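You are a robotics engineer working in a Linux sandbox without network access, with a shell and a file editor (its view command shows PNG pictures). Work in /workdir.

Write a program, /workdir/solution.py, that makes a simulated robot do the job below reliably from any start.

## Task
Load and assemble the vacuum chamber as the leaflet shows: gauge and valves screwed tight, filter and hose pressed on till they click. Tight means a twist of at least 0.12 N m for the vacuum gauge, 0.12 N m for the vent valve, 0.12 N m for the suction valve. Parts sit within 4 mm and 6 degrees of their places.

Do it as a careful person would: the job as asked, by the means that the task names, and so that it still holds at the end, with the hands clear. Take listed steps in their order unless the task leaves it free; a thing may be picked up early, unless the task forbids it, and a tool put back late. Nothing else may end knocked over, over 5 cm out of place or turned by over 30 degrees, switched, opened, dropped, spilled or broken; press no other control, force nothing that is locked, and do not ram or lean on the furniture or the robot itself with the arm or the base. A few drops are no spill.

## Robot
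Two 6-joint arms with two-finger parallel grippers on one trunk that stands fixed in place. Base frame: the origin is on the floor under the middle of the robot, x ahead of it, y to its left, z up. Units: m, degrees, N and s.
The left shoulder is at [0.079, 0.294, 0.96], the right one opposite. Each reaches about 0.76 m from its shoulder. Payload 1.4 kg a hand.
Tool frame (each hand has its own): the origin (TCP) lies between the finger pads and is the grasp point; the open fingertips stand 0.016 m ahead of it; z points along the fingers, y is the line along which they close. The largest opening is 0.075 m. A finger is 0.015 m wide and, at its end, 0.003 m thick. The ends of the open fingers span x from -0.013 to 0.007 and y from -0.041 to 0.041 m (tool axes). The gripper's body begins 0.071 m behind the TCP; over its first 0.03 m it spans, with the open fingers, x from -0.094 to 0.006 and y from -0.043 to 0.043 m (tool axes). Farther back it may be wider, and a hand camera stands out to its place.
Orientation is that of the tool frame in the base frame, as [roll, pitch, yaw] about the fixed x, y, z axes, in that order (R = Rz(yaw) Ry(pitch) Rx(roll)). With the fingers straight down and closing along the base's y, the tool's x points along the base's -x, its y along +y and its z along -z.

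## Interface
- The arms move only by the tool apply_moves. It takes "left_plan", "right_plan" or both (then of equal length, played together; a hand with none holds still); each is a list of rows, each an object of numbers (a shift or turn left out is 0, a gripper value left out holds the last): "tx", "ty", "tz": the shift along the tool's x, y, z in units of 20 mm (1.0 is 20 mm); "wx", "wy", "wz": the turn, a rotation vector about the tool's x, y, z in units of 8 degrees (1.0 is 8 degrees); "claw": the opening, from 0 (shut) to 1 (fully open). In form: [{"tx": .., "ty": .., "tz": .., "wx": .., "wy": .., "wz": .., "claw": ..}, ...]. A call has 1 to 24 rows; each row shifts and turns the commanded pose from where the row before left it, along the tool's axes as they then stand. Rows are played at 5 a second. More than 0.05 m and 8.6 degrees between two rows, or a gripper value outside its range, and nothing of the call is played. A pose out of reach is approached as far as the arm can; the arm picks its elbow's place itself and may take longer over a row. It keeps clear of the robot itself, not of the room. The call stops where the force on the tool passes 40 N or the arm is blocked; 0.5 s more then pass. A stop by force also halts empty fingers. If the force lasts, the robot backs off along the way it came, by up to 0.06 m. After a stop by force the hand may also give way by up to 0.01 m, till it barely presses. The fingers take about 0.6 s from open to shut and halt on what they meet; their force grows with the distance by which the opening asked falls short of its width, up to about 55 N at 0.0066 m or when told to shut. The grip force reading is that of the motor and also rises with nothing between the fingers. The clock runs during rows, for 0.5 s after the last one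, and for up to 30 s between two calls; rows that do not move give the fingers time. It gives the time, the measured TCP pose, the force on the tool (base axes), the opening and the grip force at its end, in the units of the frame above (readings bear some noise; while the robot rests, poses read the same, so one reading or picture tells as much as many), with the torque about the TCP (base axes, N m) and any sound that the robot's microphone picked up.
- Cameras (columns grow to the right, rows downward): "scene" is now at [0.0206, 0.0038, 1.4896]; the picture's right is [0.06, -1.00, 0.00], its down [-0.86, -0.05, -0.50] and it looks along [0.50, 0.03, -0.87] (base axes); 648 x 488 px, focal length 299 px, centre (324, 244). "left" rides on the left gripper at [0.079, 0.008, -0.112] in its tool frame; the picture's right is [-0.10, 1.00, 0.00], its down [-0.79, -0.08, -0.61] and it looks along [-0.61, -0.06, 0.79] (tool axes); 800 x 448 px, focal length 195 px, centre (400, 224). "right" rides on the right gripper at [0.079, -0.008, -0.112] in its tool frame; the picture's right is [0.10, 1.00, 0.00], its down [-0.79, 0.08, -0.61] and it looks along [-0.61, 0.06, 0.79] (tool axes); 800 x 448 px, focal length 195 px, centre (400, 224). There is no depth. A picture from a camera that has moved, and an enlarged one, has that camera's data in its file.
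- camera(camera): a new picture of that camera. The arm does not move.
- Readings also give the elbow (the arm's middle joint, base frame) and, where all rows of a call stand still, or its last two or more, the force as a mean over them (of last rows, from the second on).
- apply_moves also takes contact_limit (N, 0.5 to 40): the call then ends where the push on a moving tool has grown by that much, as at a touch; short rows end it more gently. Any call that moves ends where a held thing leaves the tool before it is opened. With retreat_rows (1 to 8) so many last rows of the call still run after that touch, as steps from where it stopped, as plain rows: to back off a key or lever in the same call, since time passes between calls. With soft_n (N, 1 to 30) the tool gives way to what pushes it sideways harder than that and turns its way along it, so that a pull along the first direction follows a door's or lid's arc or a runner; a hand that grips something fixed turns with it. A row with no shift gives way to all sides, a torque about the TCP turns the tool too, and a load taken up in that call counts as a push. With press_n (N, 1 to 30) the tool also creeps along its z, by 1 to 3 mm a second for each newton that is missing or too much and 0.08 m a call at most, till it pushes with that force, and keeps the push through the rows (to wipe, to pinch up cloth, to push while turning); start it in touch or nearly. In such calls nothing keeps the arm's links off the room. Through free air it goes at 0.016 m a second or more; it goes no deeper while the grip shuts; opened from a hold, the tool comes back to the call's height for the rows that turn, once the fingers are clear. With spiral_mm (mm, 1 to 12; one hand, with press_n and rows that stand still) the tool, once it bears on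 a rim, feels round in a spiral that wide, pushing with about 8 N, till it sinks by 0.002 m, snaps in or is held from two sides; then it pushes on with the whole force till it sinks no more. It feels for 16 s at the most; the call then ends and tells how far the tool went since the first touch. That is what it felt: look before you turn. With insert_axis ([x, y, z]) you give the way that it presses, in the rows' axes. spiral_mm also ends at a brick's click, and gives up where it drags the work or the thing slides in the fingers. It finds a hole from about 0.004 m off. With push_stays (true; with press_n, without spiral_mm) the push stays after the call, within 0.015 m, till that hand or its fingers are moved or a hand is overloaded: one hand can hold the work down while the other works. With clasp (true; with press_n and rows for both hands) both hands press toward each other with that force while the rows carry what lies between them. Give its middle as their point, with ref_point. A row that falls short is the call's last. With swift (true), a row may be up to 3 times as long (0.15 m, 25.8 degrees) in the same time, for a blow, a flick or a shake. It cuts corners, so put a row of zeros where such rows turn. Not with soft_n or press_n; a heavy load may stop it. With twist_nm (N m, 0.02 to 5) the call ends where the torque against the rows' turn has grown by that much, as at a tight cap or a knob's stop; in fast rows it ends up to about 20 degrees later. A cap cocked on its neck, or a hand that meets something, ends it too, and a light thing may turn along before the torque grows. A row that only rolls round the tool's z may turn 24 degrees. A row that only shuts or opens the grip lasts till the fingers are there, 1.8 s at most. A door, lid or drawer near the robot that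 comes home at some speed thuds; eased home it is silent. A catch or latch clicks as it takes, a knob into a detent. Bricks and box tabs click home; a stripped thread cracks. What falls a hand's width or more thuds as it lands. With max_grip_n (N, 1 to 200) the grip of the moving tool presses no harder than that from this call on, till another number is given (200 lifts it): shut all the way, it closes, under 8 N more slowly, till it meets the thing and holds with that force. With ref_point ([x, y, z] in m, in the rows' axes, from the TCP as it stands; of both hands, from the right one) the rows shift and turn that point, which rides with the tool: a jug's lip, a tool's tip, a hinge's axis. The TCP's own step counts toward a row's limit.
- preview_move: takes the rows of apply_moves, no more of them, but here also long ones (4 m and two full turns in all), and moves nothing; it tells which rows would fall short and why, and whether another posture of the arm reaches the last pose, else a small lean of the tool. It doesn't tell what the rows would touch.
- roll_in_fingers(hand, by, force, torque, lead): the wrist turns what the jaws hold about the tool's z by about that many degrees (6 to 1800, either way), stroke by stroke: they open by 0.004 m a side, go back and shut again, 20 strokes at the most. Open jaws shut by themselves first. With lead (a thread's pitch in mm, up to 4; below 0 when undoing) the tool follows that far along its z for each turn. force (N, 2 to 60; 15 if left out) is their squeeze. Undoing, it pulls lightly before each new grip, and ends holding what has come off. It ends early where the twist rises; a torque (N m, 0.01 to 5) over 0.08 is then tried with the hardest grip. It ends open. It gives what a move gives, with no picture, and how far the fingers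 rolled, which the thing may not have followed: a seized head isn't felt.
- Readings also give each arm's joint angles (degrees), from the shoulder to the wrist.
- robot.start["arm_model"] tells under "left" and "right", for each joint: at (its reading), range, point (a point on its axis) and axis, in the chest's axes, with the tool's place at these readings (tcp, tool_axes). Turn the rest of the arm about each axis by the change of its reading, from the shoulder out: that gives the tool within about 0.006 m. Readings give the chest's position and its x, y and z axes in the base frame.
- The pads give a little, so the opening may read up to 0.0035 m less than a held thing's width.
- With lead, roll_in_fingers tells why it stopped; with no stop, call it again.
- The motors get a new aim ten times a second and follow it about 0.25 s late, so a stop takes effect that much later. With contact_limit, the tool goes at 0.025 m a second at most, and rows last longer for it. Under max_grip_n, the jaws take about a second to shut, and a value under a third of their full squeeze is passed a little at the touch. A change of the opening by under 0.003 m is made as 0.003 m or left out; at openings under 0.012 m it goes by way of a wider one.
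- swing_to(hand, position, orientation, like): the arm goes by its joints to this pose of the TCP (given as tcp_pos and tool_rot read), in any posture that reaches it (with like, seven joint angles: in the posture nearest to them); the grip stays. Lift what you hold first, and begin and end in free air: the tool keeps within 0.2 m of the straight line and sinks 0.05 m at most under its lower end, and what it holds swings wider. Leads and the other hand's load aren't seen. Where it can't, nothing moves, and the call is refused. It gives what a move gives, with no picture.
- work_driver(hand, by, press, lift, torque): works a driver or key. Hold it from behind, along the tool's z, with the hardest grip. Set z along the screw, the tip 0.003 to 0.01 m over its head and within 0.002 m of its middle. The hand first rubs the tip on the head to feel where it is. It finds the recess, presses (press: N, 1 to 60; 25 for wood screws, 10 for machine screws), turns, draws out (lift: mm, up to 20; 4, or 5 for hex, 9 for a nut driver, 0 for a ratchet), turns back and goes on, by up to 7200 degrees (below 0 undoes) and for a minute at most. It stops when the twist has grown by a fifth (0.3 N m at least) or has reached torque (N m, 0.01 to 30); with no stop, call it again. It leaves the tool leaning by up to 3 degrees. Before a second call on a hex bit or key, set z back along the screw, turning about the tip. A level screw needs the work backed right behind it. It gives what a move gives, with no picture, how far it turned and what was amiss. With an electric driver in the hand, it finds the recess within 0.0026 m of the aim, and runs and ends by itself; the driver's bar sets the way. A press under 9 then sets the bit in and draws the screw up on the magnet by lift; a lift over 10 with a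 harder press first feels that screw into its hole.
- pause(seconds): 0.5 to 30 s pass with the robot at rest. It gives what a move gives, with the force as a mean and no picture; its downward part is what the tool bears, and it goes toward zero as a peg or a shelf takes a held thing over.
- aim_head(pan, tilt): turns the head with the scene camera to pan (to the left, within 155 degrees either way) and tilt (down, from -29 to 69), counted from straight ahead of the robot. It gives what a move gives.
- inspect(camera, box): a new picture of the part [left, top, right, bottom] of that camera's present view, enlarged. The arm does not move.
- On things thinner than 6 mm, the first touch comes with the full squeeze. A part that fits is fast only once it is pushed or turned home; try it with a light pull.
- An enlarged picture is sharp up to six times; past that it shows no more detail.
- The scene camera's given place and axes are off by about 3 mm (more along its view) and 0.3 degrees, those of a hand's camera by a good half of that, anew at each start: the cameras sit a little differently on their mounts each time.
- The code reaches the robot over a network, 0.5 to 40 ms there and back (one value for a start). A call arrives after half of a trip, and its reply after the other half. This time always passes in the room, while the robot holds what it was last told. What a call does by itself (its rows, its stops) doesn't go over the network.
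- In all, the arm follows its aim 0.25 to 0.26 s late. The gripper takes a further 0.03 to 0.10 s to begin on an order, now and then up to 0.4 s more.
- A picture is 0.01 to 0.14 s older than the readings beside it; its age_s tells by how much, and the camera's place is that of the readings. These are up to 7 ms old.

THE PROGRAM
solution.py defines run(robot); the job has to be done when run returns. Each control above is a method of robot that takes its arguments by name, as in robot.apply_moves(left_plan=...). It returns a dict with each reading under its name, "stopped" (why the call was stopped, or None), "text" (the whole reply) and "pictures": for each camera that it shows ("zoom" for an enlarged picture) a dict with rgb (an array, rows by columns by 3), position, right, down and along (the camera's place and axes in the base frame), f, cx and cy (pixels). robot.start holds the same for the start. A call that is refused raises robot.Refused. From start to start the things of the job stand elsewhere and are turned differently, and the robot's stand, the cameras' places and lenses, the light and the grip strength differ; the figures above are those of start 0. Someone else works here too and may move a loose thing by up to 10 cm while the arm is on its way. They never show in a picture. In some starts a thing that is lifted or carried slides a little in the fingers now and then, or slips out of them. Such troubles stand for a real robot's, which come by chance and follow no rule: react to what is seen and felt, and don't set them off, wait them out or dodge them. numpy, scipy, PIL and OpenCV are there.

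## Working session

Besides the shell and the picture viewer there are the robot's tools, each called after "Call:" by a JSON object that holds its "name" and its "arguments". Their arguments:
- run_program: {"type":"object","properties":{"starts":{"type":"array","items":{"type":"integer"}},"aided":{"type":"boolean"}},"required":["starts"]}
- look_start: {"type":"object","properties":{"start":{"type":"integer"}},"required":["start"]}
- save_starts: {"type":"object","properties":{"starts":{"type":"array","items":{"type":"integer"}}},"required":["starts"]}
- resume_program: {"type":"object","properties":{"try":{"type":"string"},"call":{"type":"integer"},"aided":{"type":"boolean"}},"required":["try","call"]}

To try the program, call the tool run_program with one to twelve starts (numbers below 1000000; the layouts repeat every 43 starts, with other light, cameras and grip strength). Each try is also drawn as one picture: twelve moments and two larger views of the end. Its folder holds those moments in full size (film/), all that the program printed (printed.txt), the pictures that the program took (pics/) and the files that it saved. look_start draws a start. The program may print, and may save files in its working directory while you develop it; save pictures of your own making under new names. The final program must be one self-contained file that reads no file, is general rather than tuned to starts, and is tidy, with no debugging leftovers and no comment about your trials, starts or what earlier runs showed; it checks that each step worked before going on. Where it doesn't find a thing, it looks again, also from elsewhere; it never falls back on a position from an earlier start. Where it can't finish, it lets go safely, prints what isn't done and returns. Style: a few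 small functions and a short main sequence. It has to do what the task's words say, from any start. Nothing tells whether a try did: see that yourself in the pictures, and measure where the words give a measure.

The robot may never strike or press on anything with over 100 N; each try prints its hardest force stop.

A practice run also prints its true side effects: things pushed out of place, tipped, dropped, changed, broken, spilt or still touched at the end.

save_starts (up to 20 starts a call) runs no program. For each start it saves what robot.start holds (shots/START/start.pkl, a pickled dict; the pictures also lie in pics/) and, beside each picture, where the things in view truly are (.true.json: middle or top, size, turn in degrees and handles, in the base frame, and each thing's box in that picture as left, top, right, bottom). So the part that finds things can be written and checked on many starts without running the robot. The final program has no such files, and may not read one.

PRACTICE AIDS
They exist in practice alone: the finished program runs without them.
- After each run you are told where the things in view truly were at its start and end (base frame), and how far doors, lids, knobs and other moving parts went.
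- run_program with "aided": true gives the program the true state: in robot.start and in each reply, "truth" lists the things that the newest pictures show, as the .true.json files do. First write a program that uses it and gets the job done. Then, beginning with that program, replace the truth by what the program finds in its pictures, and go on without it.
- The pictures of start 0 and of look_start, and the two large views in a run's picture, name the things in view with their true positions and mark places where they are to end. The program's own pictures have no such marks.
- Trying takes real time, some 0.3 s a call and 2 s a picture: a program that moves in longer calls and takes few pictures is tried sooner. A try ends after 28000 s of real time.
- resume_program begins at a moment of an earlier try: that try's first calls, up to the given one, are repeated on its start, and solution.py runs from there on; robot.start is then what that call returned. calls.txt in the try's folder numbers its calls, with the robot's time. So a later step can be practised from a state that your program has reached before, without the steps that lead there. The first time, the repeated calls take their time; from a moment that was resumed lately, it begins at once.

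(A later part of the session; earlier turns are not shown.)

```bash
cd /workdir && cat src/i_job.py
```

```text
# ---------------------------------------------------------------- taking and placing

GUESSES = [(None, False), (0, False), (None, True), *((side * tilt, True) for tilt in range(6, 31, 6) for side in (1, -1))]


def inspect_part(bench, arm, part):
    """Measures a loose part with the hand's camera."""
    picture = arm.look(part.middle + (part.hull - part.middle) * (1 + 0.02 / part.radius))
    blockers, before, middle = bench.blockers(part), part.T, part.middle
    score, T = settle(picture, part, blockers, 8, 10 if part.level else 180), part.T
    for tilts in (part.rests, PROPPED * (not part.level)):
        if tilts and score < (0.45 if part.level else 0.65 if tilts is part.rests else 0.5):
            anew = try_at(picture, part, middle, 0.03, before[2, 3] if part.level else middle[2] - 0.014, blockers, tilts)
            score, T = (anew, part.T) if anew > score else (score, T)
    part.T, part.score = T if score > 0.33 else before, score
    if score <= 0.33:
        raise Trouble(f'the {part.name} is not where it was')


def squared(part, held):
    """How a part lies once the fingers have shut. The pads set a small one in their middle, and across or along their line of closing."""
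    axis, middle = held[:3, 2], carry(held, part.pivot[2] * UP)
    R = align(axis, axis * ([1, 0, 1] if abs(axis[1]) < 0.7 else [0, 1, 0]))
    return held if part.level else frame(R, middle * [1, 0, 1] - R @ middle) @ held


def seek_load(picture, part, blockers):
    """Shifts a part in the hand, and rolls a small one, to where it lies best on the picture's edges."""
    start, found = part.T, []
    for spin in range(-40, 41, 8) if len(part.spins) > 1 and not part.level else [0]:
        part.T = spun(start, spin)
        shift, missed = best_shift(picture, [part], blockers, 0, 0.005)
        found.append((missed + abs(spin) / 2000, shifted(part.T, shift)))
    part.T = min(found, key=lambda pair: pair[0])[1]


def fit_load(picture, arm, tilt, moved, blockers):
    """Fits the part in the hand to the picture: with a tilt, tipped by about that much; gives the evidence, and its pose."""
    part = arm.load
    part.T = arm.tool @ frame(turn([0, 1, 0], tilt or 0)) @ arm.held
    if moved:
        seek_load(picture, part, blockers)
    across = unit(np.cross(arm.tool[:3, 1] + 0.01 * arm.tool[:3, 0], part.axis))
    tipping = 5 if part.level else (0.1, 0.1 if tilt is None else 4)
    doubt = spread(tipping, 6 * (len(part.spins) > 1), 3, 3, np.c_[across, np.cross(part.axis, across), part.axis])
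    fit(picture, part, doubt, blockers, (8, 4, 2, 1, 0.5) if part.level else (1.5, 1, 0.5))
    return Outline(picture.reduced(part.middle, 8000), part, blockers).evidence(), part.T


def inspect_load(bench, arm):
    """Measures how the part lies in the fingers: as before or, if that fits clearly better, slid or even tipped."""
    part, found = arm.load, []
    part.T = arm.tool @ arm.held
    picture, blockers = arm.look(part.middle + (part.hull - part.middle) * (1 + 0.006 / part.radius)), bench.blockers(part)
    for tilt, moved in GUESSES[part.level:]:
        evidence, T = fit_load(picture, arm, tilt, moved, blockers)
        found.append((evidence - 0.002 * moved - (0 if tilt is None else 0.015 + 0.001 * abs(tilt)), evidence, T))
        _, evidence, part.T = max(found, key=lambda guess: guess[0])
        clear = agreement(picture, part, blockers)
        if (part.level or len(found) > 1) and (evidence > 0.8 * part.sharp or clear > (0.5 if part.level else 0.62)):
            break
    if clear < 0.3:
        part.T = arm.tool @ arm.held
        raise Trouble(f'the {part.name} has slid in the fingers')
    arm.held, part.sharp = inv(arm.tool) @ part.T, evidence


def inspect_chamber(bench, arm, base, doubt=0.004):
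    """Measures the chamber, and most closely this part of it."""
    chamber, keyed = bench.chamber(), len(base.spins) > 1
    picture, blockers = arm.look(np.vstack([part.hull for part in chamber])), bench.blockers()
    shift, missed = best_shift(picture, chamber, blockers, (TABLE - bench.parts['pot'].p[2]) * (doubt > 0.003) / 2 * UP, doubt)
    if missed > 0.7:
        raise Trouble(f'the {base.name} is not where it was')
    bench.shift_chamber(shift)
    fit(picture, base, spread(0, 700 * doubt * keyed, 0.7, 0.4), blockers, (3, 1.5, 0.8) if keyed else (1, 0.7))


def inspect_place(bench, arm, base, doubt=0.004):
    """Measures the part in the hand and the chamber; and for a fitting the lid once more, right where it is to go."""
    inspect_load(bench, arm)
    inspect_chamber(bench, arm, base, doubt)
    if arm.load.name in STUDS:
        stud = stud_of(arm.load, 0)[:3, 3]
        port = Body(base.T, [solid for solid in base.solids if length(flat(solid.corners.mean(0) - stud)) < 0.02])
        picture, blockers = arm.look(np.vstack([port.hull, arm.load.hull])), bench.blockers(*bench.chamber())
        fit(picture, port, spread(0, 0, 1.5, 1.5), blockers, (4, 2, 1, 0.5))
        bench.shift_chamber((port.p - base.p) * (agreement(picture, port, blockers) > 0.35))


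def hover_over(grasp):
    """The tool's pose over a grasp, with the fingertips clear of the part."""
    T = grasp.part.T @ grasp.pose
    return shifted(T, UP * np.clip(grasp.part.hull[:, 2].max() + 0.026 - T[2, 3], 0.025, 0.05))


def hover(bench, grasp):
    park(bench, *(arm for arm in bench.arms if arm is not grasp.arm))
    travel(bench, grasp.arm, grasp.arm.raised(hover_over(grasp), 0.015), grasp.opening)


def approach(bench, part, choose):
    """Brings a hand over the part, till the grasp that is chosen after a close look is the one that it hovers over."""
    for looks in range(5):
        if (move := choose(grasps(bench, part))) is None:
            raise OutOfReach(f'no hand can take the {part.name} toward its place')
        grasp, goal = move
        if looks and hovers(grasp.arm, part.T @ grasp.pose):
            return grasp, goal
        hover(bench, grasp)
        inspect_part(bench, grasp.arm, part)
    raise Trouble(f'no grasp on the {part.name} holds up to a close look')


def pick(bench, grasp, lift=HOVER):
    arm, part = grasp.arm, grasp.part
    for _ in range(3):
        arm.creep(hover_over(grasp), 0.0015)
        before = part.T
        inspect_part(bench, arm, part)
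        if len(part.spins) > 1 and not part.level:
            grasp.pose = spun(np.eye(4), bearing((inv(part.T) @ before)[:3, 0])) @ grasp.pose
        if gap(part.T, before)[0] < 0.003:
            break
    stopped = arm.line(part.T @ grasp.pose, 0.005, opening=grasp.opening, contact_limit=12)
    if not stopped or gap(arm.tool, part.T @ grasp.pose)[0] < 0.004:
        arm.grip(0, part.squeeze)
    if abs(arm.width - grasp.width + 0.002) > 0.005:
        bench.misses.append(part.T @ grasp.pose)
        raise Trouble(f'the fingers missed the {part.name}')
    arm.load, arm.held, part.origin, part.sharp = part, squared(part, inv(arm.tool) @ part.T), part.T, np.inf
    if arm.rise(lift) or arm.width < 0.005:
        raise Trouble(f'the {part.name} did not come up')
    inspect_load(bench, arm)


def let_go(arm, lift=HOVER):
    """Opens the fingers a little and takes them up and away."""
    if arm.load:
        arm.load.T, arm.load = arm.tool @ arm.held, None
    arm.lag = np.zeros(6)
    arm.relax()
    arm.grip(arm.width + 0.012)
    arm.rise(lift)


def from_above(options):
    return min(((grasp, None) for grasp in options), key=lambda move: move[0].cost + 5 * move[0].pose[2, 2], default=None)


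def take_hold(bench, part):
    """Grips a part where it stands; gives the arm."""
    grasp, _ = approach(bench, part, from_above)
    pick(bench, grasp, 0)
    return grasp.arm


def lay_down(bench, arm, goal):
    travel(bench, arm, arm.raised(goal @ inv(arm.held), 0.035))
    inspect_load(bench, arm)
    arm.creep(shifted(goal, 0.012 * UP) @ inv(arm.held), 0.002)
    arm.line(shifted(goal, -0.003 * UP) @ inv(arm.held), 0.003)
    part = arm.load
    let_go(arm)
    part.T = goal


def move_roughly(bench, grasp, goal, lift=HOVER):
    """Grips something without a close look, and takes it to the goal."""
    arm, part, down = grasp.arm, grasp.part, -0.002 * UP
    hover(bench, grasp)
    arm.creep(hover_over(grasp), 0.002)
    arm.line(shifted(part.T @ grasp.pose, down), 0.005, contact_limit=10)
    arm.grip(0, 20)
    if arm.width < 0.003:
        bench.misses.append(part.T @ grasp.pose)
        raise Trouble(f'the fingers missed the {part.name}')
    arm.load, arm.held, part.origin = part, inv(arm.tool) @ part.T, part.T
    arm.rise(lift)
    travel(bench, arm, arm.raised(goal @ inv(arm.held), lift))
    arm.line(shifted(goal @ inv(arm.held), -down), 0.005, contact_limit=10)
    let_go(arm)


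def shift_aside(bench, part, spots, lift=HOVER):
    """Takes a small part anyhow, if need be by its hose, to one of these spots (each with a cost) where it can be gripped well."""
    here, hose = part.T, bench.hose.spaced(part.middle, 0.045, 0.25) if part.spare else []
    ends = [part.middle + share * part.pivot[2] * part.axis for share in (0, 0.7, -0.7)]
    options = next(filter(None, (snatches(bench, part, point) for point in [*ends, *hose])), [])
    goals = [(shifted(yawed(here, yaw), flat(spot - part.middle)), cost + abs(yaw) / 60)
             for spot, cost in spots if length(spot - part.middle) > 0.06 for yaw in range(-90, 91, 30)]
    for _ in range(8):
        if (move := best_move(bench, options, goals)) is None:
            break
        part.T = move[1]
        onward, part.T = grasps(bench, part), here
        if len(onward) > 10:
            return move_roughly(bench, *move, lift)
        goals = [(goal, cost) for goal, cost in goals if length(goal[:3, 3] - move[1][:3, 3]) > 0.04]
    raise Trouble(f'no hand can get at the {part.name}')


def as_held(arm):
    return [Grasp(arm, arm.load, inv(arm.held), arm.width, arm.width, 0)]


def fetch(bench, part, goals):
    """Picks a part up, by way of other places if that is needed; gives the arm, and the goal that it can bring the part to."""
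    def choose(options):
        return best_move(bench, options, goals) or by_stopover(bench, part, options, goals)

    for _ in range(4):
        grasp, _ = approach(bench, part, choose)
        pick(bench, grasp)
        arm = grasp.arm
        if (move := choose(as_held(arm))) is None:
            raise Trouble(f'the {part.name} cannot be set down as it is held')
        if any(move[1] is goal for goal, _ in goals):
            return arm, move[1]
        lay_down(bench, arm, move[1])
    raise Trouble(f'the {part.name} comes no nearer to its place')


def bring(bench, part, base, offsets):
    """Fetches a part and holds it over one of these places on the base, each with a cost; gives the arm and the place. A wide part stays aside to clear the view."""
    arm, goal = fetch(bench, part, [(base.T @ offset, cost) for offset, cost in offsets])
    top = arm.raised(goal @ inv(arm.held), part.hover[0])
    asides = [shifted(top, 0.05 * heading(bearing(-top[:3, 0]) + way)) for way in (0, 50, -50, 100, -100) if part.radius > 0.07]
    travel(bench, arm, next((T for T in asides if crowding(arm, T, arm.width, bench.obstacles(part), 3) == 0), top))
    return arm, inv(base.T) @ goal


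def holding_at(arm, place, height=0.0, spin=0.0):
    """The tool's pose that has the part in the hand so high over a place. A fitting keeps its turn, but for this spin."""
    place = place if arm.load.level else yawed(upright(arm.tool @ arm.held, place[:3, 3]), spin)
    return shifted(place, height * UP) @ inv(arm.held)


def line_up(bench, arm, base, offset):
    """Brings the part in the hand exactly over its place, at this offset from the base."""
    part = arm.load
    for k in range(5):
        inspect_place(bench, arm, base, 0.0015 if k else 0.004)
        place = base.T @ offset
        if k and length(flat(part.p - place[:3, 3])) < 0.0007 + 0.0002 * k and angle(part.axis, UP) < 1.5:
            return
        last = holding_at(arm, place)
        if (q := arm.posture(last)) is None or clearance(*arm_balls(arm, q, last, arm.width), bench.obstacles(part)) < -0.004:
            raise Trouble(f'the {part.name} cannot be set down as it is held')
        arm.creep(holding_at(arm, place, part.hover[1]), 0.0008, arm.held[:3, 3])


def any_turn(offset):
    return [(spun(offset, spin), 0) for spin in range(0, 360, 10)]


def sits(bench, arm, part, base, offset, limits=(0.0035, 0.003, 3)):
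    """Whether the hand's camera sees a part, which has been let go, in its place: no more aside, too high or tilted than the limits."""
    inspect_chamber(bench, arm, base)
    part.T = base.T @ offset
    picture, blockers = arm.look(part.hull), bench.blockers(part)
    for reaches in ((5, 2.5), (1.5, 0.8)):
        fit(picture, part, spread(3, 10 * (len(part.spins) > 1), 3, 3), blockers, reaches)
    if agreement(picture, part, blockers) < 0.25:
        raise Trouble(f'the {part.name} is not seen in its place')
    miss = inv(base.T @ offset) @ part.T
    if np.greater([length(miss[:2, 3]), miss[2, 3], angle(miss[:3, 2], UP)], limits).any():
        return False
    part.T = base.T @ offset @ frame(turn(UP, bearing(miss[:3, 0])), flat(carry(miss, 1.5 * part.pivot[2] * UP)))
    return True


def seat(bench, part, base, offsets):
    """Sets a part into one of these places on the base."""
    for _ in range(3):
        arm, offset = bring(bench, part, base, offsets)
        line_up(bench, arm, base, offset)
        arm.line(holding_at(arm, base.T @ offset, -0.002), 0.004)
        let_go(arm, max(part.hover[0] - 0.02, HOVER))
        if sits(bench, arm, part, base, offset):
            part.base = base
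            return
    raise Trouble(f'the {part.name} does not sit right')
```

```bash
cd /workdir && cat src/j_steps.py; cat hooks.py x5.py
```

```text
# ---------------------------------------------------------------- the steps of the leaflet

FULL_THREAD = 3 * 360
STEADY = 6
STANDING, SEATED, ON_NIPPLE, CLICKED = 25.5, 20.7, 69.5, 62.4


def under_hose(bench, middle, radius):
    return int((np.linalg.norm(bench.hose.points[:, :2] - middle[:2], axis=1) < radius).sum())


def draw_out(bench, part):
    """Draws a flat part out from under the hose."""
    obstacles, goals = bench.obstacles(part, bench.table, bench.hose), []
    for way, distance in product(range(0, 360, 15), np.arange(0.06, 0.25, 0.03)):
        stations = [shifted(part.T, heading(way) * step) for step in np.linspace(0.02, distance, 6)]
        on_bench = bench.area.find_simplex(stations[-1][:2, 3]) >= 0
        if on_bench and min(clearance(carry(T, part.skin), 0, obstacles) for T in stations) > 0.004:
            crossed = sum(under_hose(bench, T[:3, 3], 0.09) for T in stations) * distance
            goals.append((stations[-1], crossed / 100 + under_hose(bench, stations[-1][:3, 3], 0.115) / 20 + 4 * distance))

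    grasp, goal = approach(bench, part, lambda options: best_move(bench, options, goals))
    pick(bench, grasp, 0.006)
    arm = grasp.arm
    arm.line(shifted(goal, 0.006 * UP) @ inv(arm.held), 0.008)
    arm.line(shifted(goal, -0.002 * UP) @ inv(arm.held), 0.003)
    let_go(arm)


def lift_hose_off(bench, part):
    """Takes the hose by a piece beside a part, and lays it down farther off."""
    away, end = heading(70 * np.sign(part.p[1] - bench.parts['pot'].p[1])), bench.parts['coupler']
    inmost = bench.hose.points[bench.hose.tree.query(part.p)[1]]
    piece = Part('hose', [Round('blue', (-4, 4), 4)], [], rests=(90,))
    for point in bench.hose.spaced(inmost, 0, 0.12) if end.T is None or (end.p - part.p) @ away > 0 or length(end.p - part.p) > 0.2 else ():
        piece.T = frame(p=flat(point) + (TABLE + 0.004) * UP)
        goals = [(shifted(piece.T, away * (far - (point - part.p) @ away)), abs(far - 0.14) * 20) for far in (0.12, 0.14, 0.16)]
        if move := best_move(bench, snatches(bench, piece, piece.p), goals):
            return move_roughly(bench, *move, 0.05 if length(flat(inmost - part.p)) > 0.06 else 0.11)
    raise OutOfReach(f'no hand can take the hose off the {part.name}')


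def lead_hose_away(bench, part):
    """Takes the hose by its end, and lays that down beyond a part, as seen from the pot."""
    coupler, pump, side = bench.parts['coupler'], bench.parts['pump'], np.sign(part.p[1] - bench.parts['pot'].p[1])
    look_for(bench, coupler)
    spots = [np.array([x, part.p[1] + side * far, TABLE]) for x in np.arange(0.3, 0.55, 0.04) for far in (0.17, 0.2, 0.23)]
    spots = [spot for spot in spots if clearance(spot[None], 0, bench.known(coupler)) > 0.035 and (pump.T is None or length(spot - pump.p) < 0.52)]
    shift_aside(bench, coupler, [(spot, 10 * spot[0] - 10 * abs(spot[1] - part.p[1])) for spot in spots], 0.2)


def uncover(bench, part, means):
    """Frees a part from the hose: by this means or, if that fails or the coupler lies in the part, by leading the hose away."""
    coupler, radius = bench.parts['coupler'], part.corners[:, 0].max()
    for k in range(4):
        caught = coupler.T is not None and length(flat(coupler.middle - part.p)) < radius + 0.005
        if not caught and under_hose(bench, part.p, radius - 0.004) < 10:
            return
        try:
            (lead_hose_away if caught or k == 2 else means)(bench, part)
        except OutOfReach:
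            lead_hose_away(bench, part)
        survey(bench)
        look_for(bench, part)


def load_carrier(bench, carrier):
    uncover(bench, carrier, lift_hose_off)
    seat(bench, carrier, bench.parts['pot'], [(spun(at(0, 0, 6), spin), 0) for spin in (0, 180)])


def load_cup(bench, cup):
    carrier = bench.parts['carrier']
    free = [ring for ring in (at(42.1, 0, 3.8), at(-42.1, 0, 3.8))
            if not any(part.base is carrier and gap(part.T, carrier.T @ ring)[0] < 0.03 for part in bench.known())]
    seat(bench, cup, carrier, [offset for ring in free for offset in any_turn(ring)])


def draw_pot_off(bench, part):
    """Draws the pot four centimetres, by its rim, if that lets a hand get at a part behind it."""
    pot, moves, others = bench.parts['pot'], [], bench.obstacles(*bench.chamber(), bench.table, bench.hose)
    options = grasps(bench, pot)
    for way in map(heading, range(90, 271, 45)):
        in_line = [grasp for grasp in options if abs(way @ unit(flat(carry(pot.T, grasp.pose[:3, 3]) - pot.p))) > 0.9]
        bench.shift_chamber(0.04 * way)
        if clearance(carry(pot.T, pot.skin), 0, others) > 0.008 and (move := best_move(bench, in_line, [(pot.T, 0)])):
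            moves.append((len(grasps(bench, part)), move[0], way))
        bench.shift_chamber(-0.04 * way)
    count, grasp, way = max(moves, key=lambda move: move[0], default=(0, None, None))
    if count > len(grasps(bench, part)):
        arm, pot.origin = grasp.arm, pot.T
        hover(bench, grasp)
        inspect_chamber(bench, arm, pot)
        arm.creep(hover_over(grasp), 0.002)
        arm.line(pot.T @ grasp.pose, 0.005)
        arm.grip(0, 40)
        before = arm.tool
        arm.line(shifted(before, 0.04 * way), 0.003)
        bench.shift_chamber(flat(arm.tool[:3, 3] - before[:3, 3]))
        let_go(arm, 0.06)
        inspect_chamber(bench, arm, pot)


def bring_forward(bench, part):
    """Moves a fitting to a stopover while that can be done, if the closed chamber would be in the way of taking it."""
    pot = bench.parts['pot']
    closed = [Body(pot.T, [Round('grey', (74, 100), 87), Round('grey', (100, 150), 72)])]
    if length(flat(part.middle - pot.p)) > 0.2:
        return
    options = grasps(bench, part)
    if len(options) < 3 and pot.origin is None and not bench.parts['gasket'].base:
        draw_pot_off(bench, part)
    if sum(crowding(grasp.arm, part.T @ grasp.pose, grasp.opening, closed) < np.inf for grasp in options) < 4:
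        goals = [(pot.T @ at(0, 0, 83) @ offset, cost) for offset, cost in any_turn(stud_of(part, STANDING))]
        grasp, goal = approach(bench, part, lambda options: by_stopover(bench, part, options, goals))
        pick(bench, grasp)
        lay_down(bench, grasp.arm, goal)


def fit_gasket(bench, gasket):
    uncover(bench, gasket, draw_out)
    seat(bench, gasket, bench.parts['pot'], any_turn(at(0, 0, 74.5)))


def close_lid(bench, lid):
    gasket, pot = bench.parts['gasket'], bench.parts['pot']
    seat(bench, lid, gasket, [(spun(at(0, 0, 8.5), bearing(pot.T[:3, 0]) - bearing(gasket.T[:3, 0])), 0)])


def stud_of(part, height):
    return at(*PORTS[STUDS[part.name]][:2], height)


def swing(arm, T, first, last, press=0.0, **options):
    """Turns the tool about the vertical, from so many degrees clockwise of the pose T to so many."""
    angles = np.linspace(first, last, int(abs(last - first) / 7.8) + 2)
    return arm.play(arm.aims_along([yawed(T, -a) for a in angles], press), **options)


def swivel(bench, arm, place, degrees):
    """Turns the fitting in the hand on its place, bearing down lightly, by so many degrees or as many as there is room for."""
    turns = [holding_at(arm, place, 0, spin) for spin in np.linspace(0, degrees, 8)]
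    poses = takewhile(lambda T: crowding(arm, T, arm.width, bench.obstacles(arm.load), 2) < 1, turns)
    arm.play(arm.aims_along([arm.tool, *poses], 3))
    arm.relax()


def stand_on(bench, arm, lid, offset):
    """Stands the fitting in the hand on its stud or nipple. The turn that helps it down is to the left, so that no thread catches yet."""
    part = arm.load
    for k in range(4):
        line_up(bench, arm, lid, offset)
        above = arm.raised(arm.tool, 0.012)
        arm.line(holding_at(arm, lid.T @ offset, -0.002), 0.002)
        swivel(bench, arm, lid.T @ offset, part.swivel)
        if part.clicked:
            return
        inspect_place(bench, arm, lid)
        miss = carry(inv(lid.T @ offset), part.p)
        if length(miss[:2]) < 0.006 and miss[2] < 0.0008 * (k + 1) and angle(part.axis, UP) < 7:
            return
        arm.rise(0.02)
        arm.line(above)
    raise Trouble(f'the {part.name} does not find its place on the lid')


def wind(arm, start, sweep, loose):
    """One stroke: in one go as far as the fitting is surely loose, then by steps. Gives the turn, and whether the fitting came to a stand."""
    def gone():
        return (bearing(start[:3, 1]) - bearing(arm.tool[:3, 1]) + 30) % 360 - 30

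    arm.line(start, press=STEADY)
    if loose > 10 and swing(arm, start, 0, min(loose, sweep), STEADY, twist_nm=0.45):
        arm.line(yawed(start, -gone()), press=STEADY)
    while (before := gone()) < sweep - 4:
        swing(arm, start, before, before + 5, STEADY)
        if gone() - before < 2.3:
            return gone(), True
    return gone(), False


def stands(bench, arm, part, height, slack):
    """Whether a fitting is seen on its stud, no more than slack (m) over this height."""
    lid = bench.parts['lid']
    part.T = lid.T @ stud_of(part, height)
    spin_to_fit(arm.look(part.hull), part, bench.blockers(part))
    with suppress(Trouble):
        return sits(bench, arm, part, lid, inv(lid.T) @ part.T, (0.006, slack, 7))


def tighten(bench, part, lid):
    """Screws a fitting down, stroke by stroke, till it holds against the wrist; gives the arm, whose hand is then over it."""
    def start(spin=0):
        return yawed(shifted(first, (lid.T @ stud)[:3, 3] - planned), spin)

    stud, opening = stud_of(part, 23), (part.holds[0][2] + 20) / 1000
    planned = (lid.T @ stud)[:3, 3]
    arm, first, sweep = best_stroke(bench, part, planned)
    gone = sweep / 2
    park(bench, *(other for other in bench.arms if other is not arm))
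    travel(bench, arm, arm.raised(start(-gone), 0.05), opening)
    inspect_chamber(bench, arm, lid)
    arm.creep(arm.raised(start(-gone), 0.04), 0.0015)
    arm.line(start(-gone), 0.006)
    for _ in range(6 * 360 // sweep):
        swing(arm, start(), gone, 0)
        inspect_chamber(bench, arm, lid)
        arm.nudge_to(start())
        arm.grip(0, 45)
        if arm.width < 0.015:
            part.base = None
            raise Trouble(f'the {part.name} has left its stud')
        gone, halted = wind(arm, start(), sweep, 0.86 * FULL_THREAD - part.turned)
        part.turned += gone
        arm.relax()
        arm.grip(opening)
        if halted and (part.turned > 0.8 * FULL_THREAD or gone < 5):
            swing(arm, start(), gone, sweep / 2)
            arm.rise(0.05)
            return arm
    part.base = None
    raise Trouble(f'the {part.name} does not get tight')


def true_up(bench, lid):
    """Turns the lid back by its knob if it has crept round."""
    def askew():
        return wrap(bearing(lid.T[:3, 0]) - bearing(bench.parts['pot'].T[:3, 0]))

    if abs(askew()) > 3.5 and grasps(bench, lid):
        arm = take_hold(bench, lid)
        for _ in range(4):
            if abs(askew()) > 1.2:
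                arm.line(yawed(lid.T, -askew() - 2 * np.sign(askew())) @ inv(arm.held))
                arm.relax()
                inspect_load(bench, arm)
        let_go(arm, 0.06)
        lid.T = frame(turn(UP, bearing(lid.T[:3, 0])), carry(lid.base.T, 0.0085 * UP))
        inspect_chamber(bench, arm, lid)


def make_fast(bench, arm, part, height):
    """Notes how a fitting on its seat is turned; from then on it is a piece of the lid."""
    lid = bench.parts['lid']
    part.T = lid.T @ spun(stud_of(part, height), bearing((inv(lid.T) @ part.T)[:3, 0]))
    if len(part.spins) > 1:
        spin_to_fit(arm.look(part.hull), part, bench.blockers(part))
    lid.absorb(part)


def start_thread(bench, part, lid):
    """Stands a fitting on its stud, and turns it just so far that the thread has caught."""
    arm, offset = bring(bench, part, lid, any_turn(stud_of(part, STANDING)))
    stand_on(bench, arm, lid, offset)
    part.base, part.turned = lid, 0
    swivel(bench, arm, lid.T @ offset, -40)
    let_go(arm)
    if not stands(bench, arm, part, STANDING, 0.007):
        part.base = None
        raise Trouble(f'the {part.name} is not seen on its stud')


def on_its_stud(bench, part, lid):
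    """Whether a fitting stands on its stud already; to pull it off might lift the lid."""
    if length(part.middle - carry(lid.T @ stud_of(part, STANDING), part.pivot)) < 0.05:
        with suppress(OutOfReach):
            approach(bench, part, from_above)
    miss = carry(inv(lid.T @ stud_of(part, STANDING)), part.p)
    return angle(part.axis, UP) < 15 and length(miss * [1, 1, 0.5]) < 0.012 and part.turned < 1.5 * FULL_THREAD


def screw_on(bench, part):
    lid = bench.parts['lid']
    if not part.base and not on_its_stud(bench, part, lid):
        start_thread(bench, part, lid)
    if part.T is not None:
        part.base = lid
        for _ in range(2):
            arm = tighten(bench, part, lid)
            if seated := stands(bench, arm, part, SEATED, 0.004):
                break
        if not seated and part.turned < 0.8 * FULL_THREAD:
            raise Trouble(f'the {part.name} is not down on its seat')
        make_fast(bench, arm, part, SEATED)
    true_up(bench, lid)


def push_home(arm, lid):
    """Presses the fitting in the hand down, harder and harder; tells whether it has clicked."""
    part, home = arm.load, holding_at(arm, lid.T @ stud_of(arm.load, CLICKED))
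    for press in range(3, 28, 4):
        if part.clicked or arm.line(home, 0.003, press) or length(flat(arm.tool[:3, 3] - home[:3, 3])) > 0.007 or gap(arm.tool, home)[1] > 6:
            break
    arm.relax()
    return part.clicked


def press_on(bench, part):
    lid = bench.parts['lid']
    if not part.clicked:
        offsets = [(offset, abs(wrap(bearing(offset[:3, 0]) - 110)) / 60 if part.spare else 0) for offset, _ in any_turn(stud_of(part, ON_NIPPLE))]
        arm, offset = bring(bench, part, lid, offsets)
        for k in range(4):
            stand_on(bench, arm, lid, offset)
            if k == 2 and not part.clicked:
                let_go(arm)
                arm = take_hold(bench, part)
            if push_home(arm, lid):
                break
            arm.rise(0.025)
        else:
            raise Trouble(f'the {part.name} does not click home')
        part.base = lid
        let_go(arm, 0.09)
        make_fast(bench, arm, part, CLICKED)
    true_up(bench, lid)
import sys, time, os, traceback, pickle, glob; sys.path.insert(0,'/workdir/src')
import dev
LOG=None; R=None; B=None; PICS=[]; DEPTH=[0,0]; TAKEN=[]; CASES=("inspect_part","inspect_load","inspect_chamber","sits")
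def say(*a):
    global LOG
    if LOG is None: LOG=open('out.txt','a')
    print('[%d %ds]'%(R.n,R.t)+' '*DEPTH[0],*a,file=LOG,flush=True)
def mm(v): return (np.asarray(v)*1000).round(1)
TRUE={'pot':'chamber pot','carrier':'cup carrier','first cup':'silicone cup','second cup':'silicone cup','gasket':'rim gasket','lid':'chamber lid','gauge':'vacuum gauge','filter':'air filter','coupler':'hose coupler','holder':'fittings holder'}
def true_of(part,T=None):
    L=[t for t in (T or R.truth) if t['name']==TRUE.get(part.name,part.name)]
    return min(L,key=lambda t:length(t['centre']-part.middle) if part.T is not None else 0) if L else None
def mid(p): return carry(p.T,[*p.pivot[:2],p.pivot[2]])
def err(part):
    t=true_of(part); return 'none' if not t or part.T is None else '%s tilt %.0f/%.0f'%(mm(mid(part)-t['centre']),angle(part.axis,UP),t['tilt'])
def txt(r): return ' | '.join(l for l in r['text'].split('\n') if not l.startswith(('left_','right_','chest','head','left joints','right joints','time_s')))
def pose_txt(arm,T): return '%s %s pitch %.0f yaw %.0f'%(arm.hand,mm(T[:3,3]).round(),np.degrees(np.arctan2(-T[2,0],-T[2,2])),wrap(bearing(T[:3,1])-90))
_look=Arm.look
def look(self,points=None):
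    p=_look(self,points); PICS.append(p); del PICS[:-3]; TAKEN.append((cv2.imencode('.png',np.uint8(p.rgb),[16,1])[1],p.f,p.centre,p.camera.T)); return p
Arm.look=look
def overlay(tag,parts):
    p=PICS[-1]; blockers=B.blockers(); os_=[Outline(p,b,blockers) for b in parts if b.T is not None]
    name='f%04d_%s.jpg'%(R.n,tag.replace(' ','_')); cv2.imwrite(name,dev.draw(p,os_,gain=min(2.5,110/np.median(p.rgb))),[1,75])
    return '%s %s'%(name,[round(agreement(p,b,blockers),2) for b in parts if b.T is not None])
def traced(name,after=None,quiet=False):
    f=globals()[name]
    def g(*a,**k):
        t=time.process_time(); names=[getattr(x,'name',getattr(x,'hand','')) for x in a if hasattr(x,'name') or hasattr(x,'hand')]
        if not quiet: say('>',name,*names)
        DEPTH[0]+=1; r=None; case=name in CASES and snapshot((B,a,k,R.truth)); n0=R.n; del TAKEN[:len(TAKEN)*(not DEPTH[1])]; DEPTH[1]+=bool(case)
        try:
            r=f(*a,**k); return r
        except Trouble as e: say('TROUBLE in',name,e); raise
        finally:
            DEPTH[0]-=1; DEPTH[1]-=bool(case)
            if case and not DEPTH[1]: pickle.dump((name,case,TAKEN[:],R.truth),open('case_%04d_%s.pkl'%(R.n,name),'wb'))
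            if after:
                try: say('<',name,*names,after(r,*a,**k))
                except Exception as e: say('<',name,'?',repr(e)[:60])
    globals()[name]=g
traced('inspect_part',lambda r,b,a,p:(overlay('part_'+p.name,[p]),err(p)),True)
traced('inspect_load',lambda r,b,a:(overlay('load_'+a.load.name,[a.load]),err(a.load),'w %.1f'%(1000*a.width)),True)
traced('inspect_chamber',lambda r,b,a,p,*k:(overlay('base_'+p.name,[p]+[o for o in b.chamber() if o is not p]),err(p),'yaw %.1f/%s'%(bearing(p.T[:3,0]),(true_of(p) or {}).get('yaw')),a.load and 'rel %s'%mm(carry(inv(p.T),a.load.p))),True)
def true_rel(a,lid):
    t,l=true_of(a.load),true_of(lid)
    return mm(turn(UP,-bearing(lid.T[:3,0]))@(np.array(t['centre'])-l['centre'])+[0,0,0.0205-a.load.pivot[2]]-stud_of(a.load,0)[:3,3])
traced('inspect_place',lambda r,b,a,p,*k:a.load.name in STUDS and 'foot %s true %s'%(mm(carry(inv(p.T@stud_of(a.load,0)),a.load.p)),true_rel(a,p)),True)
traced('sits',lambda r,b,a,p,base,off,*k:(r,overlay('sits_'+p.name,[p]),err(p),mm((inv(base.T@off)@p.T)[:3,3])),True)
traced('approach',lambda r,*a:'%s cost %.1f open %.0f hold %s -> %s'%(pose_txt(r[0].arm,r[0].part.T@r[0].pose),r[0].cost,1000*r[0].opening,mm(r[0].pose[:3,3]),pose_txt(r[0].arm,r[1]@r[0].pose)))
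traced('survey',lambda r,b:' '.join('%s %s'%(p.name[:4],'---' if p.T is None else int(length(mm(flat(p.middle-true_of(p)['centre'])))) if true_of(p) else '?') for p in b.parts.values() if not p.base),True)
traced('search',lambda r,b,pic,ps,*h:' '.join('%s %.2f %s'%(p.name,p.score,err(p)) for p in ps) if len(ps)==1 else '',True)
traced('calibrate',lambda r,b,a:(a.errors[:6].round(1),mm(a.errors[6:9])),True)
traced('best_stroke',lambda r,*a:(pose_txt(r[0],r[1]),r[2]),True)
traced('wind',lambda r,arm,s,sw,loose:('at %.0f +%.0f'%(0.86*1080-loose,r[0]),r[1],'w %.1f'%(1000*arm.width),' '.join(STEPS[-8:]),STEPS.clear()),True)
for n in ('pick','lay_down','line_up','draw_out','lift_hose_off','stand_on','take_hold','tighten','clear_hands','put_back','shift_aside','move_roughly','push_home','look_from','true_up','start_thread','lead_hose_away','draw_pot_off'):
    if n in globals(): traced(n)
STEPS=[]
_swing=swing
def swing(arm,T,first,last,press=0.0,**o):
    r=_swing(arm,T,first,last,press,**o)
    if press==STEADY: STEPS.append('%.1f%s/%.2f'%(wrap(bearing(T[:3,1])-bearing(arm.tool[:3,1])-last),'!'*bool(r),arm.reply[arm.hand+'_moment'][2]))
    return r
_line=Arm.line
def line(self,goal,step=0.015,press=0.0,**o):
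    r=_line(self,goal,step,press,**o)
    if sys._getframe(1).f_code.co_name=='push_home': say('press',press,'off',mm(self.tool[:3,3]-goal[:3,3]),'deg %.1f'%gap(self.tool,goal)[1],'F',self.reply[self.hand+'_wrist_force'],'w %.1f'%(1000*self.width),r)
    return r
Arm.line=line
_note=Arm.note
def note(self,reply):
    _note(self,reply)
    odd=[l for l in reply.get('text','').split('\n') if l and not l.startswith(('left_','right_','chest','head','left joints','right joints','time_s'))]
    if R and R.n and odd: say('TEXT',' | '.join(odd)[:160])
    if R and R.t>globals().get('CAP',2000): say('CAP'); raise Stop
Arm.note=note
class Saver(pickle.Pickler):
    def persistent_id(s,o):
        if o is R: return 'robot'
        if isinstance(o,type) and globals().get(o.__name__) is o and o.__module__==Bench.__module__: return o.__name__
class Light(Saver):
    def persistent_id(s,o):
        if isinstance(o,np.ndarray) and o.ndim==3 and o.size>1e5: return 'BIG'
        return Saver.persistent_id(s,o)
BIG=None
def snapshot(x):
    import io
    f=io.BytesIO(); Light(f).dump(x); return f.getvalue()
class Loader(pickle.Unpickler):
    def persistent_load(s,n): return R if n=='robot' else globals()[n]
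def save_state(tag):
    for a in B.arms: a.reply={k:v for k,v in a.reply.items() if k!='pictures'}
    Saver(open('state_%d.pkl'%R.n,'wb')).dump((B,tag)); say('STATE',R.n,tag)
def saving(step):
    def g(bench,part):
        save_state(part.name); step(bench,part); say('DONE',part.name)
    g.__name__=step.__name__; return g
class Stop(BaseException): pass
_print=print
def print(*a,**k):
    _print(*a,**k)
    if a and isinstance(a[0],Exception):
        say('MISHAP',a[0],'/'.join(f.name for f in traceback.extract_tb(a[0].__traceback__) if f.name!='g'))
        if not isinstance(a[0],Trouble): say(traceback.format_exc())
_Bench=Bench.__init__
def _init(self,robot):
    cv2.setNumThreads(1)
    global B
    B=self; _Bench(self,robot)
Bench.__init__=_init
_do_stage=do_stage
TROUBLES=[0]
_clear=clear_hands
def clear_hands(bench):
    TROUBLES[0]+=1
    if TROUBLES[0]>globals().get('MAXT',3): raise Stop
    _clear(bench)
_attempt=attempt
def attempt(bench,step,part):
    save_state(part.name); _attempt(bench,step,part); say('FWD' if step is bring_forward else 'DONE',part.name,'cpu',round(time.process_time()))
_run=run
def final_truth():
    T=R.camera(camera='scene').get('truth') or []; pot=[t for t in T if t['name']=='chamber pot']
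    for t in T:
        if t['name'] in TRUE.values() or 'valve' in t['name']: say('END',t['name'],mm(np.array(t['centre'])-(pot[0]['centre'] if pot else 0)),t['yaw'],t['tilt'])
def load_state(path,call):
    global B
    import io
    f=glob.glob('/workdir/runs/%s/state_%d.pkl'%(path,call))
    if f: B,tag=Loader(open(f[0],'rb')).load()
    else: B,tag=Loader(io.BytesIO(pickle.load(open(glob.glob('/workdir/runs/%s/case_%04d_*.pkl'%(path,call+1))[0],'rb'))[1])).load()[0],None
    now=R.pause(seconds=0.5)
    for a in B.arms: a.note(now)
    class Fake: start=dict(now,pictures={h:dict(rgb=np.zeros((64,64,3)),f=1,cx=0,cy=0,right=[1,0,0],down=[0,1,0],along=[0,0,1],position=[0,0,0]) for h in SIDE})
    new=Bench.__new__(Bench); _Bench(new,Fake); B.trunk=new.trunk
    for k,v in vars(new).items(): vars(B).setdefault(k,v)
    for a,n in zip(B.arms,new.arms):
        for k,v in vars(n).items(): vars(a).setdefault(k,v)
    for n,p in new.parts.items():
        for k,v in vars(p).items():
            if k in ('holds','squeeze','hover','spare','marks','rests','spins') or k not in vars(B.parts[n]): setattr(B.parts[n],k,v)
    return B,tag
def go_on(bench,tag):
    undone=[n for _,names in STAGES for n in names]; undone=undone[undone.index(tag):]
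    for step,names in STAGES:
        names=[n for n in names if n in undone]
        if names:
            if tag not in names and step in (screw_on,fit_gasket): survey(bench)
            do_stage(bench,step,names,undone)
    park(bench)
def run(robot):
    global R
    R=dev.Log(robot); t=time.process_time()
    try:
        if 'RESUME' in globals():
            state=load_state(*RESUME); globals().get('resumed',go_on)(*state)
        else: _run(R)
    except Stop: pass
    except Exception: say(traceback.format_exc()); print(traceback.format_exc()[-500:])
    say('cpu',round(time.process_time()-t)); final_truth()
MAXT=7; CAP=1900
```

```bash
cd /workdir && nproc && cp -r src old/src9 && for s in runs/037_start*; do echo $s $(tail -n 14 $s/out.txt | grep -m1 cpu) $(ls $s/pics | wc -l); done; ls runs/037_start2 | grep -v -e '^case' -e '^f0' -e '^f1' -e '^state'; grep -n -A28 '^def stand_on' old/src6/j_steps.py; cat src/c_shapes.py | sed -n 95,191p
```

```text
2
runs/037_start17 [309 765s] cpu 475 352
runs/037_start19 [666 1463s] cpu 555 584
runs/037_start2 [712 1358s] cpu 473 512
runs/037_start25 [589 1201s] cpu 412 590
runs/037_start26 [626 1331s] cpu 517 626
runs/037_start27 [420 948s] cpu 428 488
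runs/037_start3 [1014 1763s] cpu 582 1048
runs/037_start30 [373 835s] cpu 432 396
runs/037_start31 [828 1588s] cpu 692 840
runs/037_start6 [933 1863s] cpu 575 704
calls.txt
film
film.png
log.pkl
out.txt
pics
printed.txt
solution.py
83:def stand_on(bench, part, lid, offsets):
84-    """Stands a fitting on its stud or nipple, with a bit of a turn to help it down; gives the arm, which still holds it."""
85-    arm, offset = bring(bench, part, lid, offsets)
86-    for _ in range(4):
87-        place = lid.T @ offset
88-        arm.line(shifted(place, -0.002 * UP) @ inv(arm.held), 0.002)
89-        turns = (spun(place, -spin) @ inv(arm.held) for spin in range(0, 11 if part.spare else 41, 5))
90-        poses = list(takewhile(lambda T: joint_room(arm.posture(T)) > 2 and crowding(arm, T, arm.width, bench.obstacles(part)) < 1, turns))
91-        poses = [arm.tool, *(poses or [arm.tool])]
92-        arm.play(arm.aims_along(poses, 3))
93-        arm.relax()
94-        if part.clicked:
95-            return arm
96-        inspect_load(bench, arm)
97-        inspect_chamber(bench, arm, lid)
98-        miss = carry(inv(lid.T @ offset), part.p)
99-        if length(miss[:2]) < 0.007 and miss[2] < (0.0035 if length(miss[:2]) < 0.0025 else 0.001):
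100-            return arm
101-        arm.play(arm.aims_along(poses[::-1]))
102-        arm.rise(0.02)
103-        line_up(bench, arm, lid, offset)
104-    raise Trouble(f'the {part.name} does not find its place on the lid')
105-
106-
107-def wind(arm, start, sweep, loose):
108-    """One stroke: in one go as far as the fitting is surely loose, then by steps. Gives the turn, and whether the fitting came to a stand."""
109-    def gone():
110-        return (bearing(start[:3, 1]) - bearing(arm.tool[:3, 1]) + 30) % 360 - 30
111-
    return Solid(colour, np.array(list(product(x, y, z))) / 1000)


def hexagon(colour, z0, z1, flats, phase=0.0, bevel=0.0):
    rings = {(z0, flats - 2 * bevel), (z0 + bevel, flats), (z1 - bevel, flats), (z1, flats - 2 * bevel)}
    return Solid(colour, np.vstack([ring_points(width / 3 ** 0.5, z, 6, phase) for z, width in sorted(rings)]) / 1000)


def span(faces, eye, rays, shrink):
    """Where rays enter and leave a convex piece, and through which faces."""
    toward = rays @ faces[:, :3].T
    t = -(faces[:, :3] @ eye + faces[:, 3] + np.float32(shrink)) / np.where(toward == 0, np.float32(1e-12), toward)
    enter, leave = np.where(toward < 0, t, -9), np.where(toward >= 0, t, 9)
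    return enter.max(1), leave.min(1), enter.argmax(1), leave.argmin(1)


def spread(tilt=0.0, spin=0.0, sideways=0.0, height=0.0, axes=np.eye(3)):
    """Uncertainty of a pose about and along these axes, from degrees and millimetres; the tilt may be one number or one for each axis."""
    return np.kron(np.eye(2), axes) * np.r_[np.radians([*np.broadcast_to(tilt, 2), spin]), np.array([sideways, sideways, height]) / 1000]


class Body:
    """Something with a pose: a thing made of solids, or a camera."""

    def __init__(self, T, solids=()):
        self.T, self.pivot = T, np.zeros(3)
        if solids:
            self.shape(solids)

    def shape(self, solids):
        self.solids, self.corners = solids, np.vstack([s.corners for s in solids])
        self.pivot = (self.corners.min(0) + self.corners.max(0)) / 2
        self.radius = np.linalg.norm(self.corners - self.pivot, axis=1).max()

    @property
    def p(self):
        return self.T[:3, 3]

    @property
    def axis(self):
        return self.T[:3, 2]

    @property
    def middle(self):
        return carry(self.T, self.pivot)

    @property
    def hull(self):
        return carry(self.T, self.corners)

    def nudge(self, twist):
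        R, middle = rot(twist[:3]), self.middle
        self.T = frame(R, middle + twist[3:] - R @ middle) @ self.T

    def distance(self, points):
        local = carry(inv(self.T), points)
        return np.min([solid.distance(local) for solid in self.solids], axis=0)

    def hit(self, eye, rays, shrink=0.0):
        """Distance, colour and surface normal of what each ray from the eye meets first."""
        eye, rays = np.float32(carry(inv(self.T), eye)), np.float32(rays @ self.T[:3, :3])
        depth, colour, normal = np.full(len(rays), 9.0), np.zeros((len(rays), 3)), np.zeros((len(rays), 3))
        if not (np.linalg.norm(np.cross(rays, self.pivot - eye), axis=1) < self.radius + 0.002).any():
            return depth, colour, normal
        for solid in self.solids:
            t, out, face, _ = span(solid.planes, eye, rays, shrink)
            facing = solid.planes[face, :3]
            if solid.bore is not None:
                a, b, _, face = span(solid.bore, eye, rays, -shrink)
                hollow = (a < t) & (t < b)
                t, facing = np.where(hollow, b, t), np.where(hollow[:, None], -solid.bore[face, :3], facing)
            first = (t > 0) & (t < out) & (t < depth)
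            depth[first], colour[first], normal[first] = t[first], COLOURS[solid.colour][0], facing[first]
        return depth, colour, normal


class Cloud:
    """Points that stand for a thin, bent thing."""
    middle, radius = np.zeros(3), np.inf

    def __init__(self, points):
        self.points = np.reshape(points, (-1, 3))
        self.tree = KDTree(self.points)

    def spaced(self, middle, nearest, farthest):
        """Some of the points, 15 mm apart, that are so far from middle; the nearest first."""
        chosen = []
        for point in sorted(self.points, key=lambda point: length(point - middle)):
            if nearest < length(point - middle) < farthest and all(length(point - other) > 0.015 for other in chosen):
                chosen.append(self.points[self.tree.query_ball_point(point, 0.007)].mean(0))
        return chosen

    def distance(self, points):
        distances = points[:, 2] - self.points[:, 2].max(initial=0)
        low = distances < 0.06
        distances[low] = self.tree.query(points[low], distance_upper_bound=0.1)[0]
        return distances
```

```bash
cd /workdir && cat src/d_fit.py | sed -n 60,174p; cat st.py case.py lq.sh
```

```text
def crests(response):
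    """How clear an edge each place of a response is (0 to 1), apart from its two ends."""
    mid = response[:, 1:-1]
    return mid ** 2 / (mid ** 2 + 0.12 ** 2) * (mid >= response[:, :-2]) * (mid > response[:, 2:])


class Outline:
    """The edges of a body that a picture should show, and the change of colour across each."""

    def __init__(self, picture, body, blockers=()):
        self.picture, self.body = picture, body
        eye, scale = picture.camera.p, picture.scale(body.middle)
        self.spacing = max(body.radius / 22, 2.5 / scale)
        self.local = np.vstack([e for solid in body.solids for e in solid.edges(carry(inv(body.T), eye), self.spacing)])
        self.keep(picture.inside(self.pixels()))
        for other, shrink in [(body, 0.0002 + body.radius / 400)] + [(b, -0.001) for b in blockers if b is not body]:
            sight = self.points() - eye
            self.keep(other.hit(eye, unit(sight), shrink)[0] > np.linalg.norm(sight, axis=1))
        aside = self.normals() * (0.0004 + body.radius / 300) * scale
        (near, behind, a), (far, ahead, b) = [body.hit(eye, picture.rays(self.pixels() + s * aside)) for s in (-1, 1)]
        real = (np.abs(ahead - behind).sum(1) > 0) | ((a * b).sum(1) < 0.8) | (np.abs(near - far) > 0.006)
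        self.keep(real)
        self.contrast = (ahead - behind)[real]
        self.weight = np.where(self.contrast.any(1) | (np.maximum(near, far)[real] > 8), 1.0, 0.5)

    def keep(self, mask):
        self.local = self.local[mask]

    def points(self):
        return carry(self.body.T, self.local[:, :3])

    def pixels(self):
        return self.picture.project(self.points())

    def normals(self):
        along = unit(self.picture.project(carry(self.body.T, self.local[:, :3] + 1e-4 * self.local[:, 3:])) - self.pixels())
        return along[:, ::-1] * [1, -1]

    def response(self, reach):
        """How much each place across each edge, up to reach pixels away, looks like that edge."""
        normals, steps = self.normals(), np.arange(-reach - 1, reach + 2)
        strip = self.pixels()[:, None] + normals[:, None] * steps[:, None]
        along = (normals[:, ::-1] * [1, -1])[:, None]
        colours = sum(self.picture.sample(strip + k * along) for k in (-1.5, 0, 1.5)) / 3
        change = colours[:, 2:] - colours[:, :-2]
        size = np.linalg.norm(change, axis=2)
        wanted = np.maximum((change * unit(self.contrast)[:, None]).sum(2), 0)
        return np.where(self.contrast.any(1)[:, None], 0.2 * size + 0.8 * wanted, 0.7 * size)

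    def offsets(self, reach):
        """Pixels from each edge point to the edge that is seen, and how clear that edge is."""
        response = self.response(reach + 1)
        mid, before, after = response[:, 1:-1], response[:, :-2], response[:, 2:]
        steps, clear = np.arange(-reach, reach + 1), crests(response)
        best = np.arange(len(mid)), (clear * mid ** 0.3 * np.exp(-(steps / reach) ** 2)).argmax(1)
        bend = np.minimum(before[best] + after[best] - 2 * mid[best], -1e-6)
        return steps[best[1]] + np.clip((before[best] - after[best]) / (2 * bend), -0.5, 0.5), clear[best]

    def slopes(self):
        """Pixels across the edge for each metre that its point moves."""
        camera = self.picture.camera
        local, normals = carry(inv(camera.T), self.points()), self.normals()
        slope = np.c_[normals, -(normals * local[:, :2]).sum(1) / local[:, 2]] * self.picture.f / local[:, 2:]
        return slope @ camera.T[:3, :3].T

    def seen(self):
        """How well each edge point is seen where it should be (0 to 1)."""
        offset, clear = self.offsets(3)
        return clear * np.exp(-(offset / 1.8) ** 2)

    def agreement(self):
        return float(np.average(self.seen(), weights=self.weight)) if len(self.local) >= 8 else 0.0

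    def evidence(self):
        """The length of outline, as the camera sees it, that is found; less some for what is missed."""
        sight = unit(self.local[:, :3] - carry(inv(self.body.T), self.picture.camera.p))
        lengths = self.spacing * np.linalg.norm(np.cross(sight, self.local[:, 3:]), axis=1)
        return float(lengths * self.weight @ (self.seen() - 0.15)) if len(self.local) else 0.0


def agreement(picture, body, blockers=()):
    return Outline(picture.reduced(body.middle, 3500), body, blockers).agreement()


def best_shift(picture, bodies, blockers, likely, doubt):
    """The shift, within some doubt (m) of the likely one, that lays the bodies' outlines best on edges; and the share that is missed."""
    shifts = np.mgrid[-9:9.1:0.75, -9:9.1:0.75, -7.5:7.6:1.5].reshape(3, -1).T / 1000 @ align(UP, picture.camera.p - bodies[0].middle).T
    score, total = np.zeros(len(shifts)), 0
    for body in bodies:
        outline = Outline(picture.reduced(body.middle, 3000), body, blockers)
        if len(outline.local):
            steps = np.rint(np.float32(shifts + likely) @ np.float32(outline.slopes().T)).astype(np.int32)
            reach, weight = np.abs(steps).max(), outline.weight * outline.spacing / 0.005
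            clear = ndimage.gaussian_filter1d(crests(outline.response(reach + 1)), 1.2) * 3
            score, total = score + clear[np.arange(len(clear)), steps + reach] @ weight, total + weight.sum()
    best = np.argmax(score / (total + 60) - (shifts ** 2).sum(1) / (8 * doubt) ** 2)
    return likely + shifts[best], (total - score[best]) / (total + 30)


def fit(picture, body, doubt, blockers, reaches, seen=None):
    """Moves a body till its outline lies on edges, sought within each reach (mm) in turn; or moves the camera, by the bodies that are seen."""
    moved = np.zeros(6)
    for millimetres in reaches:
        outlines = [Outline(picture.reduced(b.middle, 6500 / millimetres), b, [*blockers, *(seen or [])]) for b in seen or [body]]
        for _ in range(4):
            H, g = np.eye(6), -moved
            for o in (o for o in outlines if len(o.local)):
                reach = max(2, round(millimetres / 1000 * o.picture.scale(o.body.middle)))
                (offset, clear), slope = o.offsets(reach), o.slopes() * (-1 if seen else 1)
                J = np.c_[np.cross(o.points() - body.middle, slope), slope] @ doubt
                w = o.weight * clear / (1 + (2.5 * offset / reach) ** 2) ** 2 / (0.4 * reach) ** 2 * min(1, 60 / len(offset))
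                H, g = H + J.T @ (J * w[:, None]), g + J.T @ (w * offset)
            step = np.linalg.solve(H, g)
            moved += step
            body.nudge(doubt @ step)
import mock; from mock import *
def state(run,n):
    B,tag=L(open('runs/%s/state_%d.pkl'%(run,n),'rb')).load(); mock.B=B
    for a in B.arms: a.robot=None
    return B,tag
"""replays saved look calls offline"""
import sys,io,pickle,glob; sys.path.insert(0,'/workdir/src')
import core,dev; from core import *
G=vars(core)
class L(pickle.Unpickler):
    def persistent_load(s,n): return G.get(n)
TRUE={'pot':'chamber pot','carrier':'cup carrier','first cup':'silicone cup','second cup':'silicone cup','gasket':'rim gasket','lid':'chamber lid','gauge':'vacuum gauge','filter':'air filter','coupler':'hose coupler','holder':'fittings holder'}
def load(f):
    name,blob,taken,truth=pickle.load(open(f,'rb')); B,a,k,_=L(io.BytesIO(blob)).load()
    pics=[Picture(cv2.imdecode(p,1),f_,c,Body(T)) for p,f_,c,T in taken]; it=iter(pics*3)
    Arm.look=lambda s,points=None: next(it)
    return name,B,a,k,pics,truth
def err(p,truth):
    t=min([t for t in truth if t['name']==TRUE.get(p.name,p.name)],key=lambda t:length(t['centre']-p.middle)); return ((p.middle-t['centre'])*1000).round(1)
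def overlay(pic,B,parts): return dev.draw(pic,[Outline(pic,b,B.blockers()) for b in parts],gain=min(2.5,110/np.median(pic.rgb)))
#!/bin/bash
W=${W:-170} ./lg.sh $@ | sed -e 's/, 0\.0\b//g; s/TEXT.*: the force.*/STOP/; s/ tilt 0\/0,//' | grep -v "TypeError\|search $\|> pick\|> approach\|> clear_hands\|> stand_on"
```

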